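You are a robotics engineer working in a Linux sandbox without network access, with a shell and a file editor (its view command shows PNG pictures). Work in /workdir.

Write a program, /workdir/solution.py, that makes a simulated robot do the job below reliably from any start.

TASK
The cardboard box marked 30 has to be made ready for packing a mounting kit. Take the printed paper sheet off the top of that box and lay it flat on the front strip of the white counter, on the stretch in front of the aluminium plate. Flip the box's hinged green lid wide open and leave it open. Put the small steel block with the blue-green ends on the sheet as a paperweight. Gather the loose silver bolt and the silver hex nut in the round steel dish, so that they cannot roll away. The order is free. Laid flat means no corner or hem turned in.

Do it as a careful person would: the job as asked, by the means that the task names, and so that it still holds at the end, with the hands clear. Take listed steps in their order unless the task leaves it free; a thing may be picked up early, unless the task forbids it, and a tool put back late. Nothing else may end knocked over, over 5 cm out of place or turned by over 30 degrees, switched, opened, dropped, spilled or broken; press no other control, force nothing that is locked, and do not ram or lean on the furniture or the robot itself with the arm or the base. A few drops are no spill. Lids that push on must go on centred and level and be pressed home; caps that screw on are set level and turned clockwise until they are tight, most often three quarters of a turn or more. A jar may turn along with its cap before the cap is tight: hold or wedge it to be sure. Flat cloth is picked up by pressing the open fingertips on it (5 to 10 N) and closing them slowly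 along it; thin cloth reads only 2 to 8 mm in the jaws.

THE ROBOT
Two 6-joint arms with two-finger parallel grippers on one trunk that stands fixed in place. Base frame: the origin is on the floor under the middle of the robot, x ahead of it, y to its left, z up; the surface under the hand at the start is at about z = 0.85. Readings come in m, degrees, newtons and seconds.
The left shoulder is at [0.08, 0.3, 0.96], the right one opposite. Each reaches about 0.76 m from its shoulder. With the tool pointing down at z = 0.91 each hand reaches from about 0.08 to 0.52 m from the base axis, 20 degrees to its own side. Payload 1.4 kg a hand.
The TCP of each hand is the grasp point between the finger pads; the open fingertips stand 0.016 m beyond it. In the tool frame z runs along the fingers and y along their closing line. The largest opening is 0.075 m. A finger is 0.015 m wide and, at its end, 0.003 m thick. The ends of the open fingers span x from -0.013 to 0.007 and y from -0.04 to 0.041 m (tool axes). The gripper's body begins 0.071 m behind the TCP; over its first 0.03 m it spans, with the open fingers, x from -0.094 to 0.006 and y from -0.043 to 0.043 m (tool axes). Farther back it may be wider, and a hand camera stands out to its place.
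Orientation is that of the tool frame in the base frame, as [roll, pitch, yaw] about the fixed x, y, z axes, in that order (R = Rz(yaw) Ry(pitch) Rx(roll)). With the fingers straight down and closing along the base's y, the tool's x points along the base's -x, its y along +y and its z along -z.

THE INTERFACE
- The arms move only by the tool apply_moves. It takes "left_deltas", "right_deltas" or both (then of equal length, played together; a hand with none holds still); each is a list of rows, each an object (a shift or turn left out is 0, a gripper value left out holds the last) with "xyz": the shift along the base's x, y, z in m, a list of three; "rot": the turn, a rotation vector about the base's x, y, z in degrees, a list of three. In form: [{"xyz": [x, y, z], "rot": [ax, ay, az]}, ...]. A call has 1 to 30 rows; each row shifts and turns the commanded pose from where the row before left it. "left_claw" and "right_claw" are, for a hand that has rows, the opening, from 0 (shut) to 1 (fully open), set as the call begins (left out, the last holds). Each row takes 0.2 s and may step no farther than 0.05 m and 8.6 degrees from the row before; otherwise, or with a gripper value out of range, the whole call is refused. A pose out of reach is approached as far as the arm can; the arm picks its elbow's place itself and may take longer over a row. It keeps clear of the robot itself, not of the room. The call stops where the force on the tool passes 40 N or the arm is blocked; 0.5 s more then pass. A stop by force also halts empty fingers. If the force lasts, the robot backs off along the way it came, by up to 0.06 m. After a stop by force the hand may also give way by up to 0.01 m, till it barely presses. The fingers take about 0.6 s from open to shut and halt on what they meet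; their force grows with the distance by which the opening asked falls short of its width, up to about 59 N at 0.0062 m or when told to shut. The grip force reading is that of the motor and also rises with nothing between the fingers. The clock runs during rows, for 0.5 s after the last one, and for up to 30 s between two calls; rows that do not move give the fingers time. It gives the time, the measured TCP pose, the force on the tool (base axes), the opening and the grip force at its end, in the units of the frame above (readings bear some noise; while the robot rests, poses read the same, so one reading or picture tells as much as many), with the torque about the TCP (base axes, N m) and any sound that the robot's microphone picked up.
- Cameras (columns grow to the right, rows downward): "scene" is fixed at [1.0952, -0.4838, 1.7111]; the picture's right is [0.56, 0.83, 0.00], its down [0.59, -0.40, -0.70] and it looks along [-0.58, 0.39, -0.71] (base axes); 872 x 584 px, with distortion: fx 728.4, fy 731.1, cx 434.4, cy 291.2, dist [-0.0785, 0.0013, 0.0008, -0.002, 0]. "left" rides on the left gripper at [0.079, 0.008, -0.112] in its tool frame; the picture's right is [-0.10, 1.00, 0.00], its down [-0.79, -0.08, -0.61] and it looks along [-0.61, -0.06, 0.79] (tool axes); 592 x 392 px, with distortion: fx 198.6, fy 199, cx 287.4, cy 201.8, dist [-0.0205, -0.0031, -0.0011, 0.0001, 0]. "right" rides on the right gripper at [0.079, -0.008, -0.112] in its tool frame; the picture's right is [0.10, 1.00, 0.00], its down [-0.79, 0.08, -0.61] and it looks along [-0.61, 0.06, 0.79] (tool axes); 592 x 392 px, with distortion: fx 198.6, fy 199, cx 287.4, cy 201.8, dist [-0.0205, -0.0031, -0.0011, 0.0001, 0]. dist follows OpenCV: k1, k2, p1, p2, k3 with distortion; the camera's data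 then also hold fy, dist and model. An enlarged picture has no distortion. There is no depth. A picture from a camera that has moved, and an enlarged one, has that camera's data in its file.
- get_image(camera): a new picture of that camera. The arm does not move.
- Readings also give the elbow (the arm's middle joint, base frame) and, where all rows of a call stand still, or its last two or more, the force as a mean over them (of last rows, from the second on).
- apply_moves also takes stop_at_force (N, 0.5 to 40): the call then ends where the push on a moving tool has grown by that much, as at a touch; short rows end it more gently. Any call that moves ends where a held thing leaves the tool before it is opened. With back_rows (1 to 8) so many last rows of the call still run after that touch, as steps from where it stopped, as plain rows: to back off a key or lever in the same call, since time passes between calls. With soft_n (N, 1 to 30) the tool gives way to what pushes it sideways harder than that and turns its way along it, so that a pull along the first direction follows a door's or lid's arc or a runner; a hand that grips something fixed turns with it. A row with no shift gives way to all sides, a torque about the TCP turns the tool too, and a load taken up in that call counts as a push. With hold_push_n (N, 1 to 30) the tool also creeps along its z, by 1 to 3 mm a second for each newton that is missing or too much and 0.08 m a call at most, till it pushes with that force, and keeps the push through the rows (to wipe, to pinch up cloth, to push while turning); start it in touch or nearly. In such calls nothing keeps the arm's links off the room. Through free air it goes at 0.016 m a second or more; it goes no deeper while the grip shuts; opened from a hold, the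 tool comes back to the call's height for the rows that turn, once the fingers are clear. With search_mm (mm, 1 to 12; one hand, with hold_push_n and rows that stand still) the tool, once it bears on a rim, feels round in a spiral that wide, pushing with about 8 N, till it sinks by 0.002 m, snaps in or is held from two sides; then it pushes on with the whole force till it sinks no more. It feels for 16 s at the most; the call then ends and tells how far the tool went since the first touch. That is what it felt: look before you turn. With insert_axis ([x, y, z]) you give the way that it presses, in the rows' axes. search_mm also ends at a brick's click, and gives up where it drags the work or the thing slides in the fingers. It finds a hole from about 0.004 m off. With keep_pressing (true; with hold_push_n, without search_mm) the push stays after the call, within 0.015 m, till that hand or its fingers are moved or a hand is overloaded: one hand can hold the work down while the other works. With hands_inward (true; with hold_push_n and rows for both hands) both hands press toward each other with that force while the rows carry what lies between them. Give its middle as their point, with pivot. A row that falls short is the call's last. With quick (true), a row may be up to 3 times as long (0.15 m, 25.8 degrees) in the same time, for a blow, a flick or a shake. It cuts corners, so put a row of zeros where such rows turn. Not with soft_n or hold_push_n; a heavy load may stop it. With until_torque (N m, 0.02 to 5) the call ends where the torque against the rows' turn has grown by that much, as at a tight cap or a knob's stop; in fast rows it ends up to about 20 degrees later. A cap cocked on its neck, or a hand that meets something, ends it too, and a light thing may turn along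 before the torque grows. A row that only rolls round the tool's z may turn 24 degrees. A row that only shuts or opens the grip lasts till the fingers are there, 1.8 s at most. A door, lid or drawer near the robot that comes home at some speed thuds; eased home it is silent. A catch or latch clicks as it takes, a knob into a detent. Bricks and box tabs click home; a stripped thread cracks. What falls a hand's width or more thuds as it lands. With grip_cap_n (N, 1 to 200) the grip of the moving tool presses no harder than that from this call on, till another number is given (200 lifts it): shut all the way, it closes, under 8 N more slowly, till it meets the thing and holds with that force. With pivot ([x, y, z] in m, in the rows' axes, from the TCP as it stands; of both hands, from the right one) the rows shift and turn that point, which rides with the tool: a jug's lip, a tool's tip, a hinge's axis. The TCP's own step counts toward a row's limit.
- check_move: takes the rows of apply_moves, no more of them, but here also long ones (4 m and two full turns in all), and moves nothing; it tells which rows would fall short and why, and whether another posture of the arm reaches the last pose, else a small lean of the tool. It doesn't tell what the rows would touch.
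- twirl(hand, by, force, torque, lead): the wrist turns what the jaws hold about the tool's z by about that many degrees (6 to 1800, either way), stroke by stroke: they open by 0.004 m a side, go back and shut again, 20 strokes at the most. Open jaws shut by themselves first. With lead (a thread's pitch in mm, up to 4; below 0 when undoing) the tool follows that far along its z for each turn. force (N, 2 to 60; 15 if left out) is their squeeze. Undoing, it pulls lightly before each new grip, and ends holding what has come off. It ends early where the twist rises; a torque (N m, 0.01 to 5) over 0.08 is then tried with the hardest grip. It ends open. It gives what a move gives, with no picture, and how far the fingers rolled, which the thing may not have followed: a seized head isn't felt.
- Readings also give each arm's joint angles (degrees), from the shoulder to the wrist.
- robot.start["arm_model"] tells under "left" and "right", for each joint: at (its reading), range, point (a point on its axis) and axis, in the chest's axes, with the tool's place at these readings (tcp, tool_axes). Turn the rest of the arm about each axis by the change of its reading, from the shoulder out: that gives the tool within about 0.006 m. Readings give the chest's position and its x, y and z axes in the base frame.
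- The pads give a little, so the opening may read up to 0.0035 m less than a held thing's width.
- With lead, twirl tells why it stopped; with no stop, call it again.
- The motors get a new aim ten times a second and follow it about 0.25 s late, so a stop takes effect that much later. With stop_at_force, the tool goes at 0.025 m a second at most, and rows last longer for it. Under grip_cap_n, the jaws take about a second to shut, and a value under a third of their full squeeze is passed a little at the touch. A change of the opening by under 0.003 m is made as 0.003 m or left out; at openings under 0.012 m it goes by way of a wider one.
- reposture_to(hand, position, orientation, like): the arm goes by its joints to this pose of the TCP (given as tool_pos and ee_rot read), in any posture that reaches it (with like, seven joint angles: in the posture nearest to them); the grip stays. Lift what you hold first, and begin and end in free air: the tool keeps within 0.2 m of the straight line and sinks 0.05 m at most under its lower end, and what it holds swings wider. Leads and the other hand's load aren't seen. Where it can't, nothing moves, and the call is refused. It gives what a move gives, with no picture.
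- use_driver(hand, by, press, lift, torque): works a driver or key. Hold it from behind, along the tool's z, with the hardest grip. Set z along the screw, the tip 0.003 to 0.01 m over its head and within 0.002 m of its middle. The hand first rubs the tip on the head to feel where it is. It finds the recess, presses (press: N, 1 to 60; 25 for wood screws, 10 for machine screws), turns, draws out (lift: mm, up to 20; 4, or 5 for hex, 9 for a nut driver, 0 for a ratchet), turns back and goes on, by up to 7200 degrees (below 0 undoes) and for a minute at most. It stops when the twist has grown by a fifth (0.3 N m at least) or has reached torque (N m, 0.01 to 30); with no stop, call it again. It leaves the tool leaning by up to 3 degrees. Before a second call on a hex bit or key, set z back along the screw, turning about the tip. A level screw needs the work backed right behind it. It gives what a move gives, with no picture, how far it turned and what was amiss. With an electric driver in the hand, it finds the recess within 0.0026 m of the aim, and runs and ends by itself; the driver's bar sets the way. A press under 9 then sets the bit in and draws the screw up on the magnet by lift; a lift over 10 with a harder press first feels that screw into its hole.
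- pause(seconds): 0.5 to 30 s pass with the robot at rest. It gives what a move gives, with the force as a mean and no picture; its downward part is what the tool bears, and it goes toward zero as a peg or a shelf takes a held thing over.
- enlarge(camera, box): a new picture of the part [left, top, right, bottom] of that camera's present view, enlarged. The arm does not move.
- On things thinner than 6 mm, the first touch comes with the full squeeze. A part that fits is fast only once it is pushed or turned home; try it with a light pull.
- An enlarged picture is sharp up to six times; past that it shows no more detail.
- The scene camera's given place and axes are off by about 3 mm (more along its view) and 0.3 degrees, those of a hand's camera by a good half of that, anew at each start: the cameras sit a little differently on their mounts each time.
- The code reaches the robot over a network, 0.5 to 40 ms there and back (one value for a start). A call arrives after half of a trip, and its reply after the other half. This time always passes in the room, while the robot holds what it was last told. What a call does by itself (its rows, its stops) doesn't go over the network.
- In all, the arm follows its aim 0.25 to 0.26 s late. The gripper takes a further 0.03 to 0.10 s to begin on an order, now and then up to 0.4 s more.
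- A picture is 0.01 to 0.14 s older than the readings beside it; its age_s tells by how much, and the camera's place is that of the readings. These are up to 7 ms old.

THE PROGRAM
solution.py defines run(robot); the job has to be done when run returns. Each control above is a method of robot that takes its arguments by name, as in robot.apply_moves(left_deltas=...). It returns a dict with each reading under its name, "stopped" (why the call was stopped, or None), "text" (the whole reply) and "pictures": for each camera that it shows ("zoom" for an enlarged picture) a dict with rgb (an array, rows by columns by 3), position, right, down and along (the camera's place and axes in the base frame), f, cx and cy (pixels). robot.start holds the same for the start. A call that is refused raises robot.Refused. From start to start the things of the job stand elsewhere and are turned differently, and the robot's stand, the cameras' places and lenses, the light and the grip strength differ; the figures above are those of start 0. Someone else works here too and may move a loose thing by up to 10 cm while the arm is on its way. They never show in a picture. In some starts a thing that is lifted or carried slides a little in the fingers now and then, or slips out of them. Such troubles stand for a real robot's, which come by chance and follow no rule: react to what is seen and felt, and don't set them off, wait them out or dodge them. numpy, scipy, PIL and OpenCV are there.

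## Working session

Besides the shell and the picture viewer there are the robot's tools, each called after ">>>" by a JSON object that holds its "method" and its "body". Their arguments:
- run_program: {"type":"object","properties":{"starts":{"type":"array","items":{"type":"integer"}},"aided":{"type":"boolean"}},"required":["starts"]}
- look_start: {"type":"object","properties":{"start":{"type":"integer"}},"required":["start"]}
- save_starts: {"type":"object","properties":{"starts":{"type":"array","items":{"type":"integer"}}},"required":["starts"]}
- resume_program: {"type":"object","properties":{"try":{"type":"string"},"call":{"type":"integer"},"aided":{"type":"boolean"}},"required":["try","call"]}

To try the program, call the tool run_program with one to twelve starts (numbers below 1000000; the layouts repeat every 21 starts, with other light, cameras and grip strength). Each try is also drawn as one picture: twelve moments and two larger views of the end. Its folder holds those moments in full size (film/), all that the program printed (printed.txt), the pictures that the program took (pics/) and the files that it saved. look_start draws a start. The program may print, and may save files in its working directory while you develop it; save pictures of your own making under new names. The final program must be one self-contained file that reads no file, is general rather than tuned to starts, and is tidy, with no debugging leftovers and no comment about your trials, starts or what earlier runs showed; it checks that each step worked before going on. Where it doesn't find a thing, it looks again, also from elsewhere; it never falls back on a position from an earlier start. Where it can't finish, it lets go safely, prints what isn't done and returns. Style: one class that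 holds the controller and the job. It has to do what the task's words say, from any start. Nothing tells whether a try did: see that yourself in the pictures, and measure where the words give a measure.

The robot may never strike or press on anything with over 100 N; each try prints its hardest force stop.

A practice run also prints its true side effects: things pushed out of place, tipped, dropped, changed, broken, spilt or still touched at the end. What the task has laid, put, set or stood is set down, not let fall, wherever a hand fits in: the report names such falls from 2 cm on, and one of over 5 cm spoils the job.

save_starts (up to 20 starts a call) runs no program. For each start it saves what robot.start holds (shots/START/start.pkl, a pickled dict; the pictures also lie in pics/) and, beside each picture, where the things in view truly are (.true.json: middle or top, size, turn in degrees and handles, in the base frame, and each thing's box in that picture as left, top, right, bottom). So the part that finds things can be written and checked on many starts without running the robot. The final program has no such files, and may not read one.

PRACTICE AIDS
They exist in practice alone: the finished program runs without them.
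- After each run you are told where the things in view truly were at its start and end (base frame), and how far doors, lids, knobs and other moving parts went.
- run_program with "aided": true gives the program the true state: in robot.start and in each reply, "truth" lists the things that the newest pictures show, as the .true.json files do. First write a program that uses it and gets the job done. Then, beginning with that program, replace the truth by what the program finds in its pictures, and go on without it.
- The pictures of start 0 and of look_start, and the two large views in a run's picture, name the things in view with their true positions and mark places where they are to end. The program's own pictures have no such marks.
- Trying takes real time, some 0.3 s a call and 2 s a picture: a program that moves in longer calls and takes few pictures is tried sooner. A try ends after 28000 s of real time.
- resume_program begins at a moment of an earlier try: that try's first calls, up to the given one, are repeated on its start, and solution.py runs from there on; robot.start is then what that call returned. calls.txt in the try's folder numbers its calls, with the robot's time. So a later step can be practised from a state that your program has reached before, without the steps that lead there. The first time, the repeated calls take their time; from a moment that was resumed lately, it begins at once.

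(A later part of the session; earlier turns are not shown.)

```bash
cd /workdir && sed -n 760,1230p job.py
```

```text
            offset = outside(grasp, PINCH) - planned[:3, 3] + 0.009 * axes[2, 1] * axes[:, 1]
            goal = standing(self.things[kind][:3, 3] + offset * [1, 1, 0], axes, part.opening)
            # An arm that is nearly straight feels forces that are not there.
            if self.bend < 75 and self.inverse(hand, moved(goal, clear)[None])[0][0, ELBOW] < 36:
                self.bend += 10
                raise RuntimeError(f"the {kind} lies too far out for this grasp")
            return goal, np.abs((goal - self.pose(hand))[:3, 3] @ turn(UP, heading(goal)))[:2]

        self.travel(hand, moved(grasp, 0.07 * UP), part.opening)
        goal, lead = grasp, 0
        for _ in range(3):
            self.follow(hand, [moved(goal, clear)], 0.012)
            if not self.sight(hand, kind, leeway, 0.37):
                self.blanks[kind].append(self.things.pop(kind))
                raise RuntimeError(f"the {kind} is not where it was")
            goal, miss = aim_again()
            if np.all(miss < [0.018, 0.012]):
                break
        for _ in range(5):
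            self.follow(hand, [moved(goal, lead + clear), moved(goal, lead + 0.008 * UP)], 0.012)
            self.touch(hand, 0.045)
            self.correct(hand, (goal - self.pose(hand))[2, 3] * UP)
            self.sight(hand, kind, 0.03, 0.53)
            goal, miss = aim_again()
            if np.all(miss < [0.004 if kind == "nut" or planned[2, 2] < 0 else 0.009, 0.006]):
                return
            lead = (self.aim[hand] - self.pose(hand))[:3, 3] * [1, 1, 0]
            self.follow(hand, [moved(self.pose(hand), clear + 0.008 * UP)], 0.012)
        raise RuntimeError(f"the fingers do not come down round the {kind}")

    def take(self, hand, kind, grasp):
        """Grip a part in the given way and lift it."""
        part = PARTS[kind]
        self.straddle(hand, kind, grasp)
        if kind == "block":
            # The fingertips close above the ground, which may be the sheet.
            self.track(hand, moved(self.pose(hand), np.outer([0.005, 0.005, 0.006], UP)))
            self.grip(hand, part.width + 0.01)
        else:
            # Leaning fingers leave the counter as they close, and the hand needs time to sink after them.
            sink = (part.opening - part.width) / 2 * abs(grasp[2, 1]) + 0.003
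            self.follow(hand, [moved(self.aim[hand], -sink * UP)] * 4, opening=part.width + 0.01)
            self.grip(hand, part.width + 0.003)
        self.held[hand] = kind
        self.skew = heading(self.things[kind]) - heading(self.pose(hand))
        self.grip(hand, 0)
        self.nudge(hand, 0.04 * UP)
        self.check_hold(hand)

    def pick(self, kind, goals):
        """Pick a part up so that it can be taken to one of the goals; return the hand that holds it."""
        cost, hand, grasp = self.plan_grasp(kind, goals)
        if cost > AWKWARD:
            handy = self.free_places(kind, [0.4, np.clip(goals[0, 1], -0.08, 0.08)])
            if self.plan_grasp(kind, handy)[0] < cost - 30:
                self.relocate(kind, handy)
                self.find(kind)
                cost, hand, grasp = self.plan_grasp(kind, goals)
        if cost == np.inf:
            raise RuntimeError(f"no hand can take the {kind} to its place")
        self.take(hand, kind, grasp)
        return hand

    def check_hold(self, hand):
        kind = self.held[hand]
        if self.now[hand + "_opening"] < (0.5 * PARTS[kind].width if kind in PARTS else 0.0004):
            raise RuntimeError(f"the {kind} is not between the fingers")

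    def carry(self, hand, goals, height):
        """Take the held part to height above the best of the goals; return the pose in which it is to be set down."""
        costs, drops = self.plan_drops(hand, self.held[hand], self.aim[hand][None], goals, (0, 5, 10, 15))
        if costs[0] == np.inf:
            raise RuntimeError(f"the place for the {self.held[hand]} is out of reach")
        self.travel(hand, moved(drops[0], height * UP))
        self.check_hold(hand)
        return drops[0]

    def set_down(self, hand, drop):
        """Lower the held part until it rests and, if that is at the right height, let it go; tell whether it was."""
        height = (self.pose(hand) - drop)[2, 3]
        self.track(hand, moved(drop, np.outer(np.linspace(max(height - 0.008, 0.02), 0.015, 3), UP)), 0.012)
        self.touch(hand, 0.05)
        self.check_hold(hand)
        if (self.pose(hand) - drop)[2, 3] > 0.018:
            self.nudge(hand, 0.03 * UP)
            return False
        kind, pose = self.held[hand], self.pose(hand)
        ground = COUNTER if kind == "block" else outside(drop, np.vstack(fingers(PARTS[kind].width)))[:, 2].min()
        self.things[kind] = frame([*outside(pose, PINCH)[:2], ground], turn(UP, heading(pose) + self.skew))
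        self.relax(hand)
        self.release(hand)
        self.nudge(hand, 0.05 * UP)
        return True

    def relocate(self, kind, goals):
        """Move a part to the best of some goals on the counter."""
        hand = self.pick(kind, goals)
        if not self.set_down(hand, self.carry(hand, goals, 0.03)):
            raise RuntimeError(f"something is in the {kind}'s way")
        self.withdraw()

    def free_places(self, kind, *wishes):
        """Goals on the front strip that leave room for the hand, the cheaper the nearer they are to a wished place."""
        offsets = lattice(np.arange(-0.06, 0.061, 0.03), np.arange(-0.09, 0.091, 0.03))
        places = np.vstack([np.column_stack([wish + offsets, np.full(len(offsets), COUNTER)]) for wish in wishes])
        crowded = self.relief(places[:, None] + np.vstack([radius * CIRCLE for radius in (0.025, 0.05, 0.07)]), [kind])
        near_edge = inside(self.bench, places)[:, 0] < STRETCH[0, 0] + 0.06
        costs = np.tile(200 * np.linalg.norm(offsets, axis=1), len(wishes)) + 5000 * crowded.max(1) + 200 * near_edge
        return np.column_stack([places, costs])[np.argsort(costs)[:8]]

    # --- bolt and nut

    def in_dish(self, kind):
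        """Whether a part has been seen to rest on the dish's floor."""
        return kind in self.things and self.things[kind][2, 3] > DISH_FLOOR - 0.005

    def stowed(self, kind):
        self.find("dish")
        if not self.in_dish(kind):
            self.find(kind)
        return self.in_dish(kind)

    def stow(self, kind):
        def goals():
            offsets = np.vstack([[0, 0, 0], 0.016 * CIRCLE[::3], *[0.024 * CIRCLE[::3]] * (kind == "nut")])
            places = [*self.things["dish"][:2, 3], DISH_FLOOR] + offsets
            return np.column_stack([places, 600 * np.linalg.norm(offsets, axis=1)])

        hand = self.pick(kind, goals())
        for _ in range(5):
            drop = self.carry(hand, goals(), RIM - DISH_FLOOR + CLEAR)
            before = self.things["dish"]
            if kind == "bolt":
                # To one side, which leaves the nut room near the middle.
                sides = moved(drop, np.outer([-0.016, 0.016], turn(UP, heading(drop))[:, 1]))
                drop = min(sides, key=partial(apart, before))
            if not self.sight(hand, "dish", 0.13, 0.37):
                self.withdraw()
                self.find("dish")
                continue
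            rise = (RIM - self.things["dish"][2, 3]) * UP
            self.correct(hand, rise)
            self.things["dish"] = moved(self.things["dish"], rise)
            shift = (self.things["dish"] - before)[:3, 3] * [1, 1, 0]
            if np.linalg.norm(shift) < 0.02 and self.set_down(hand, moved(drop, shift)):
                break
        else:
            raise RuntimeError(f"the {kind} does not go into the dish")
        if not self.sight(hand, kind, 0.04, 0.37):
            del self.things[kind]
            self.lost.add(kind)

    # --- sheet

    def box_hand(self):
        return "left" if self.things["box"][1, 3] > 0 else "right"

    def at_box(self, hand, place, pitch, anchor=TIP, yaw=10):
        """The pose, with one finger above the other, that puts a point of the tool at a place of the box's frame."""
        return self.things["box"] @ frame(np.array(place), attitude(-yaw * SIDE[hand], pitch, 90 * SIDE[hand]), anchor)

    def over_box(self):
        """The pose from which a hand sees both the front and the top of the box."""
        return self.at_box(self.box_hand(), [-0.1, 0, 0.05], 42)

    def sheet_on_box(self):
        return "sheet" in self.things and self.things["sheet"][2, 3] > BOX_TOP - 0.01

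    def jut(self, sheets):
        """How far sheets at these poses stick out of the stretch in front of the plate, in depth and sideways."""
        corners = inside(self.bench, spread(sheets, SHEET_CORNERS))[..., :2]
        return np.maximum(STRETCH[0] - corners, corners - STRETCH[1]).max(-2)

    def on_sheet(self, kind, margin=0.0):
        limits = [SHEET_DEPTH / 2 - margin, SHEET_WIDTH / 2 - margin, 0.02]
        return kind in self.things and np.all(np.abs(inside(self.things["sheet"], self.things[kind][:3, 3])) < limits)

    def sheet_laid(self):
        sheet = self.find("sheet")
        return not self.sheet_on_box() and np.all(self.jut(sheet) < [0.004, 0.045])

    def sheet_places(self, yaws, skip=()):
        """Poses for the sheet on the counter, and their costs: low where it is free and well in front of the plate."""
        x, y, yaw = lattice(np.arange(-0.3, -0.175, 0.01), np.arange(-0.15, 0.051, 0.01), yaws).T
        sheets = self.bench @ frame(np.column_stack([x, y, 0 * x + COUNTER - BOX_TOP]), turn(UP, yaw))
        covered = spread(sheets, lattice(np.linspace(-0.06, 0.12, 16), np.linspace(-0.088, 0.088, 16), [0]))
        crowded = self.relief(covered, ["box", *skip]).max(1)
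        return sheets, (20000 * crowded + np.maximum(0, self.jut(sheets) + [0.018, 0.012]) @ [4000, 1000]
                        + 150 * np.hypot(x + 0.22, y + 0.025))

    def plan_layout(self, hand):
        """The cost, the tool's pose and the sheet's pose for laying the sheet down, held as it now lies on the box."""
        skew = heading(self.things["sheet"]) - heading(self.things["box"])
        sheets, costs = self.sheet_places(skew + np.arange(-14, 15, 7))
        plans = []
        for index in np.argsort(costs)[:150]:
            spin = heading(sheets[index]) - heading(self.things["sheet"])
            for pitch, height, bend in ((63, 0.022, 0), (55, 0.026, 4), (47, 0.032, 8)):
                axes = turn(UP, spin) @ self.at_box(hand, [0, 0, 0], pitch)[:3, :3]
                tips = outside(sheets[index], [BITE - SHEET_DEPTH / 2, 0, height])
                plans.append((costs[index] + bend + 0.15 * abs(spin), frame(tips, axes, TIP), sheets[index]))
        costs, poses, sheets = map(np.array, zip(*plans))
        costs += self.rate(hand, [poses, moved(poses, -0.04 * AHEAD)], 0.02)
        return costs.min(), poses[costs.argmin()], sheets[costs.argmin()]

    def sheet_edge(self):
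        """The middle of the sheet's front edge, in the box's frame."""
        return inside(self.things["box"], outside(self.things["sheet"], [-SHEET_DEPTH / 2, 0, 0]))

    def overhang(self, hand):
        """Look at the sheet on the box and return how far its edge juts out in front."""
        if not (self.sight(hand, "sheet", 0.04) and self.sheet_on_box()):
            raise RuntimeError("the sheet is not where it was")
        return -BOX_DEPTH / 2 - self.sheet_edge()[0]

    def press(self, hand, depth, back):
        """Lower the hand on to what is under it, and lean on that a little; back is the way toward the robot."""
        self.touch(hand, depth, 0.15 * back)
        self.nudge(hand, max(0, 0.018 - (self.pose(hand) - self.aim[hand])[2, 3]) * (0.5 * back - UP), 0.004)

    def stroke(self, hand, length, pitch):
        """With the lower finger before the box's front, press the upper finger's pad on the sheet and draw it back."""
        box, opening = self.things["box"], 0.057 / np.sin(np.radians(pitch))
        pad, back = TIP + opening / 2 * SIDE[hand] * LEFT, -box[:3, 0]
        lane, deepest = inside(box, self.things["sheet"][:3, 3])[1], opening * np.cos(np.radians(pitch)) - 0.007

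        def above(depth, height):
            return self.at_box(hand, [depth - BOX_DEPTH / 2, lane, height], pitch, pad)

        def reach():
            return inside(box, outside(self.pose(hand), pad))[0] + BOX_DEPTH / 2

        self.follow(hand, [above(-0.025, 0.05), above(-0.025, 0.02)], opening=opening)
        self.track(hand, [above(0.012, 0.018), above(deepest, 0.012)])
        self.press(hand, 0.03, back)
        end = max(reach() - length, 0.008)
        for _ in range(8):
            if reach() > end + 0.003:
                self.nudge(hand, 0.005 * back, 0.003)
        self.relax(hand, 0.005)
        self.nudge(hand, 0.022 * UP)
        self.follow(hand, [above(-0.03, 0.03), above(-0.03, 0.06)])

    def slide_sheet(self, hand):
        """Stroke the sheet forward on the box until its edge can be gripped; the flatter, the more strokes it takes."""
        lookout = self.over_box()
        self.travel(hand, lookout, FULL)
        try:
            self.align(hand)
        except RuntimeError:
            # A sheet that already juts out hides the box's front from above.
            self.follow(hand, [self.at_box(hand, [-0.13, 0, 0.04], 50), self.at_box(hand, [-0.13, 0, 0.005], 78)])
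            self.align(hand)
            self.follow(hand, [self.at_box(hand, [-0.13, 0, 0.05], 50), lookout])
        for pitch in (57, 57, 59, 61, 63, 65, 65):
            missing = OVERHANG - self.overhang(hand)
            if missing < 0.007:
                return
            self.stroke(hand, missing, pitch)
            self.follow(hand, [lookout])
        raise RuntimeError("the sheet does not slide")

    def shift_sheet(self):
        """Drag a sheet that lies on the counter to its place, with both fingertips pressed on it."""
        sheet = self.things["sheet"]
        skew = wrap(heading(sheet) - heading(self.bench), 180)
        twist = np.clip(-skew, -25, 25)
        places, costs = self.sheet_places([skew + twist], ["block"] if self.on_sheet("block") else [])
        shift = (places[np.argmin(costs + [200 * apart(place, sheet) for place in places])] - sheet)[:3, 3] * [1, 1, 0]
        x, y, pitch, yaw = lattice((0, -0.035, 0.035), (0, -0.04, 0.04), range(12, 56, 6), (0, -15, 15)).T
        spots, plans = outside(sheet, np.column_stack([x, y, 0 * x])), []
        for hand in HANDS:
            starts = frame(spots, attitude(self.bearing(hand, spots) + yaw, pitch), TIP)
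            costs = self.rate(hand, [moved(starts, 0.05 * UP), starts, moved(starts, shift, turn(UP, twist))], 0.06)
            costs += 300 * np.hypot(x, y) + 0.3 * pitch + 0.2 * np.abs(yaw)
            plans.append((costs.min(), hand, starts[costs.argmin()]))
        cost, hand, start = min(plans, key=lambda plan: plan[0])
        if cost == np.inf:
            raise RuntimeError("the sheet lies out of reach")
        self.travel(hand, moved(start, 0.05 * UP), 0.06)
        self.follow(hand, [moved(start, 0.02 * UP)])
        self.press(hand, 0.05, turn(UP, heading(start))[:, 0])
        end = self.pose(hand)[:3, 3] + shift
        for spin in turn(UP, twist * np.array([0.7, 0.3, 0])):
            self.follow(hand, [moved(self.aim[hand], (end - self.pose(hand)[:3, 3]) * [0.9, 0.9, 0], spin)], 0.005)
        self.relax(hand, 0.005)
        self.nudge(hand, 0.04 * UP)

    def grip_sheet(self, hand):
        """Take the jutting edge of the sheet between the fingers and draw the sheet off the box."""
        def by_edge(depth, height, pitch=78):
            x, y, _ = self.sheet_edge()
            return self.at_box(hand, [x + depth, y, height], pitch)

        self.follow(hand, [by_edge(-0.035, 0.04, 50), by_edge(-0.03, 0.005)])
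        self.grip(hand, 0.04)
        self.align(hand)
        # Gripped below the lid's level, the sheet would take a crease.
        way_in = [by_edge(-0.018, 0), by_edge(-0.008, 0), by_edge(0.006, 0.002), by_edge(BITE, 0.004)]
        self.track(hand, way_in, 0.008)
        self.held[hand] = "sheet"
        self.grip(hand, 0)
        self.check_hold(hand)
        return [by_edge(0.01, 0.014), by_edge(-0.05, 0.008), by_edge(-0.09, -0.012, 68)]

    def clear_stretch(self):
        """Move the block aside if it leaves the sheet no good place."""
        with suppress(RuntimeError):
            self.find("block")
        self.withdraw()
        hindrance = self.sheet_places([0])[1].min() - self.sheet_places([0], ["block"])[1].min()
        if hindrance > 30 and not self.on_sheet("block"):
            asides = outside(self.bench, [[-0.24, -0.25, 0], [-0.24, 0.2, 0]])[:, :2]
            self.relocate("block", self.free_places("block", *asides))

    def lay_sheet(self):
        self.clear_stretch()
        if not self.sheet_on_box():
            return self.shift_sheet()
        if apart(self.things["sheet"], self.things["box"]) > 0.06:
            self.things["box"] = self.things["sheet"]
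        hand = self.box_hand()
        self.slide_sheet(hand)
        way_out = self.grip_sheet(hand)
        _, layout, self.things["sheet"] = self.plan_layout(hand)
        self.follow(hand, way_out, 0.01)
        error = np.clip((self.things["box"] - self.bench)[:3, 3], -0.02, 0.02)
        self.track(hand, moved(layout, error + np.outer([0.016, 0.008, 0], UP + AHEAD)))
        self.check_hold(hand)
        del self.held[hand]
        loose = self.aim[hand] @ frame(0.011 * SIDE[hand] * LEFT)
        self.follow(hand, [loose] * 3, opening=0.022)
        steep = moved(loose, -0.01 * AHEAD, turn(loose[:3, 0] * SIDE[hand], 25))
        self.follow(hand, [steep, moved(steep, -0.035 * AHEAD)], 0.01)

    # --- lid

    def by_hinge(self, hand, angle, radius, pitch, lane=0.0):
        """The pose that puts the fingertips at an angle and a radius about the lid's hinge."""
        place = outside(hinged(np.eye(4), angle), [-radius, lane, 0])
        return self.at_box(hand, place, pitch, yaw=11 + angle / 18)

    def see_lid(self, hand):
        """Look down at the box from in front of it and note how far its lid stands open."""
        self.follow(hand, [self.by_hinge(hand, 17, 0.16, 58)])
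        self.align(hand)
        self.lid = lid_angle(self.look(hand, outside(self.things["box"], [0.02, 0, 0.03]), 0.2), self.things["box"])

    def catch_lid(self, hand):
        """Slide the fingertips up the box's front till they take the lid's edge along, and leave it ajar."""
        self.follow(hand, [self.by_hinge(hand, 1, 0.15, 80)])
        self.align(hand)
        approach = [self.by_hinge(hand, self.lid - 5, radius, 80) for radius in (0.137, 0.127, 0.118, 0.112)]
        self.track(hand, approach, 0.005)
        push, inward = min(0.006 + 0.002 * self.catches, 0.01), self.things["box"][:3, 0]
        self.catches += 1
        self.follow(hand, [moved(self.by_hinge(hand, angle, BOX_DEPTH, 80), (push + 0.0001 * angle) * inward)
                           for angle in np.linspace(self.lid - 6, 44, 14)], 0.003)
        self.follow(hand, [self.by_hinge(hand, 44, 0.14, 80), self.by_hinge(hand, 27, 0.165, 70)], 0.01)

    def sweep_lid(self, hand):
        """Reach in under the lid's flap, push the lid over to its stop, and come back above the box."""
        entry = min(self.lid - 10, 30) / 2
        self.track(hand, [self.by_hinge(hand, *stage, 85, 0.035) for stage in (
            (0.7 * entry, 0.15), (0.7 * entry, 0.135), (0.85 * entry, 0.115), (1.1 * entry, 0.085))])
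        with suppress(RuntimeError):
            self.follow(hand, [self.by_hinge(hand, *stage, 0.035) for stage in (
                (25, 0.08, 85), (45, 0.075, 85), (70, 0.07, 85), (90, 0.058, 85), (105, 0.048, 82),
                (122, 0.039, 78), (138, 0.033, 74))], 0.008)
            self.track(hand, [self.by_hinge(hand, *stage, 0.035) for stage in ((147, 0.031, 71), (154, 0.03, 68))])
        self.follow(hand, [self.by_hinge(hand, 80, 0.045, 70, 0.035), self.by_hinge(hand, 30, 0.11, 62, 0.02)])

    def open_lid(self):
        if "sheet" not in self.things or self.sheet_on_box():
            raise RuntimeError("the sheet may still be on the lid")
        if self.lid < 5:
            self.sight("scene", "box", 0.11)
        hand = self.box_hand()
        self.travel(hand, self.by_hinge(hand, 20, 0.18, 55), 0)
        self.see_lid(hand)
        if self.lid < AJAR:
            self.catch_lid(hand)
            self.see_lid(hand)
        if self.lid < AJAR:
            raise RuntimeError("the fingertips did not catch the lid")
        if self.lid < WIDE_OPEN:
            self.sweep_lid(hand)
            self.see_lid(hand)

    # --- block

    def upturned(self):
        return self.things["block"][2, 2] < 0

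    def sheet_weighted(self):
        self.find("sheet")
        self.find("block")
        return self.on_sheet("block", 0.03) and not self.upturned()

    def plan_swing(self):
        """The cost, the hand, a grasp of the block's ends and the pose that stands it on its edge on the spot."""
        block, plans = self.things["block"], []
        side, twist = lattice((-90, 90), range(-60, 61, 15)).T
        axes = attitude(heading(block) + side, -33)
        # The fingertips stop a little short of the middle, so that the pads lie on the nearer rail.
        grasps = standing(block[:3, 3] - axes[:, :, 2] * [0.007, 0.007, 0], axes, FULL)
        drops = standing(block[:3, 3] + 0.025 * UP, attitude(heading(block) + side + twist, 51), FULL)
        for hand in HANDS:
            ways = [grasps, moved(grasps, 0.07 * UP), drops, moved(drops, 0.05 * UP)]
            costs = self.rate(hand, ways, FULL, ["block"]) + 0.1 * np.abs(twist)
            plans.append((costs.min(), hand, grasps[costs.argmin()], drops[costs.argmin()]))
        return min(plans, key=lambda plan: plan[0])

    def right_block(self):
        """Beside the sheet, swing the upturned block round its rails and let it tip from its edge on to its feet."""
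        if self.on_sheet("block", -0.03) or self.plan_swing()[0] > AWKWARD:
            asides = self.things["sheet"][:2, 3] + lattice([-0.02], [-0.19, 0.19])
            self.relocate("block", self.free_places("block", *asides))
            self.find("block")
        cost, hand, grasp, drop = self.plan_swing()
        if self.upturned() and cost < np.inf:
            self.take(hand, "block", grasp)
            self.travel(hand, moved(drop, 0.025 * UP))
            self.set_down(hand, drop)

    def weight_sheet(self):
        if self.sheet_on_box():
            raise RuntimeError("the sheet is not on the counter")
        if self.upturned():
            return self.right_block()
        self.relocate("block", np.array([[*self.things["sheet"][:2, 3], COUNTER + 0.005, 0]]))

    # --- the whole job

    def achieve(self, done, act, tries):
        """Act, so many times at the most, until a fresh look shows that a step is done; tell whether it is."""
        for attempt in range(tries + 1):
            try:
                self.let_go()
                self.withdraw()
                if self.bench is None:
                    self.bench = self.things["sheet"] = self.find("box")
                if done():
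                    return True
                if attempt < tries:
                    self.acts += 1
                    act()
            except (RuntimeError, self.robot.Refused) as trouble:
                print(f"Starting a step afresh: {trouble}.")
        return False

    def run(self):
        """Go through the steps, and through them again until nothing more needs doing."""
        steps = [("the bolt is not in the dish", partial(self.stowed, "bolt"), partial(self.stow, "bolt")),
                 ("the nut is not in the dish", partial(self.stowed, "nut"), partial(self.stow, "nut")),
                 ("the sheet does not lie in front of the plate", self.sheet_laid, self.lay_sheet),
                 ("the lid is not wide open", lambda: self.lid >= WIDE_OPEN, self.open_lid),
                 ("the block is not on the sheet", self.sheet_weighted, self.weight_sheet)]
        for tries in TRIES:
            self.acts = 0
            undone = [complaint for complaint, done, act in steps if not self.achieve(done, act, tries)]
            if not self.acts:
                break
        with suppress(RuntimeError, self.robot.Refused):
            self.let_go()
            self.withdraw()
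        print(f"Not done: {'; '.join(undone)}." if undone else "The job is done.")


def run(robot):
    Job(robot).run()
```

```bash
cd /workdir && python3 - <<'E'
import ast,re,collections
src=open('job.py').read()
t=ast.parse(src)
names=[]
for n in ast.walk(t):
    if isinstance(n,(ast.FunctionDef,ast.ClassDef)): names.append(n.name)
for n in t.body:
    if isinstance(n,ast.Assign):
        for x in ast.walk(n.targets[0]):
            if isinstance(x,ast.Name): names.append(x.id)
for nm in set(names):
    if len(re.findall(r'\b'+nm+r'\b',src))<2: print('unused',nm)
# unused locals
for f in ast.walk(t):
    if isinstance(f,ast.FunctionDef):
        st=set(x.id for x in ast.walk(f) if isinstance(x,ast.Name) and isinstance(x.ctx,ast.Store))|set(a.arg for a in f.args.args)
        ld=set(x.id for x in ast.walk(f) if isinstance(x,ast.Name) and isinstance(x.ctx,ast.Load))
        for u in st-ld-{'_','self'}: print(f.name,u)
print([l for l in src.splitlines() if 'truth' in l or 'open(' in l.replace('_open(','')])
E
cmp job.py solution.py && echo same
```

```text
unused __init__
[]
same
```

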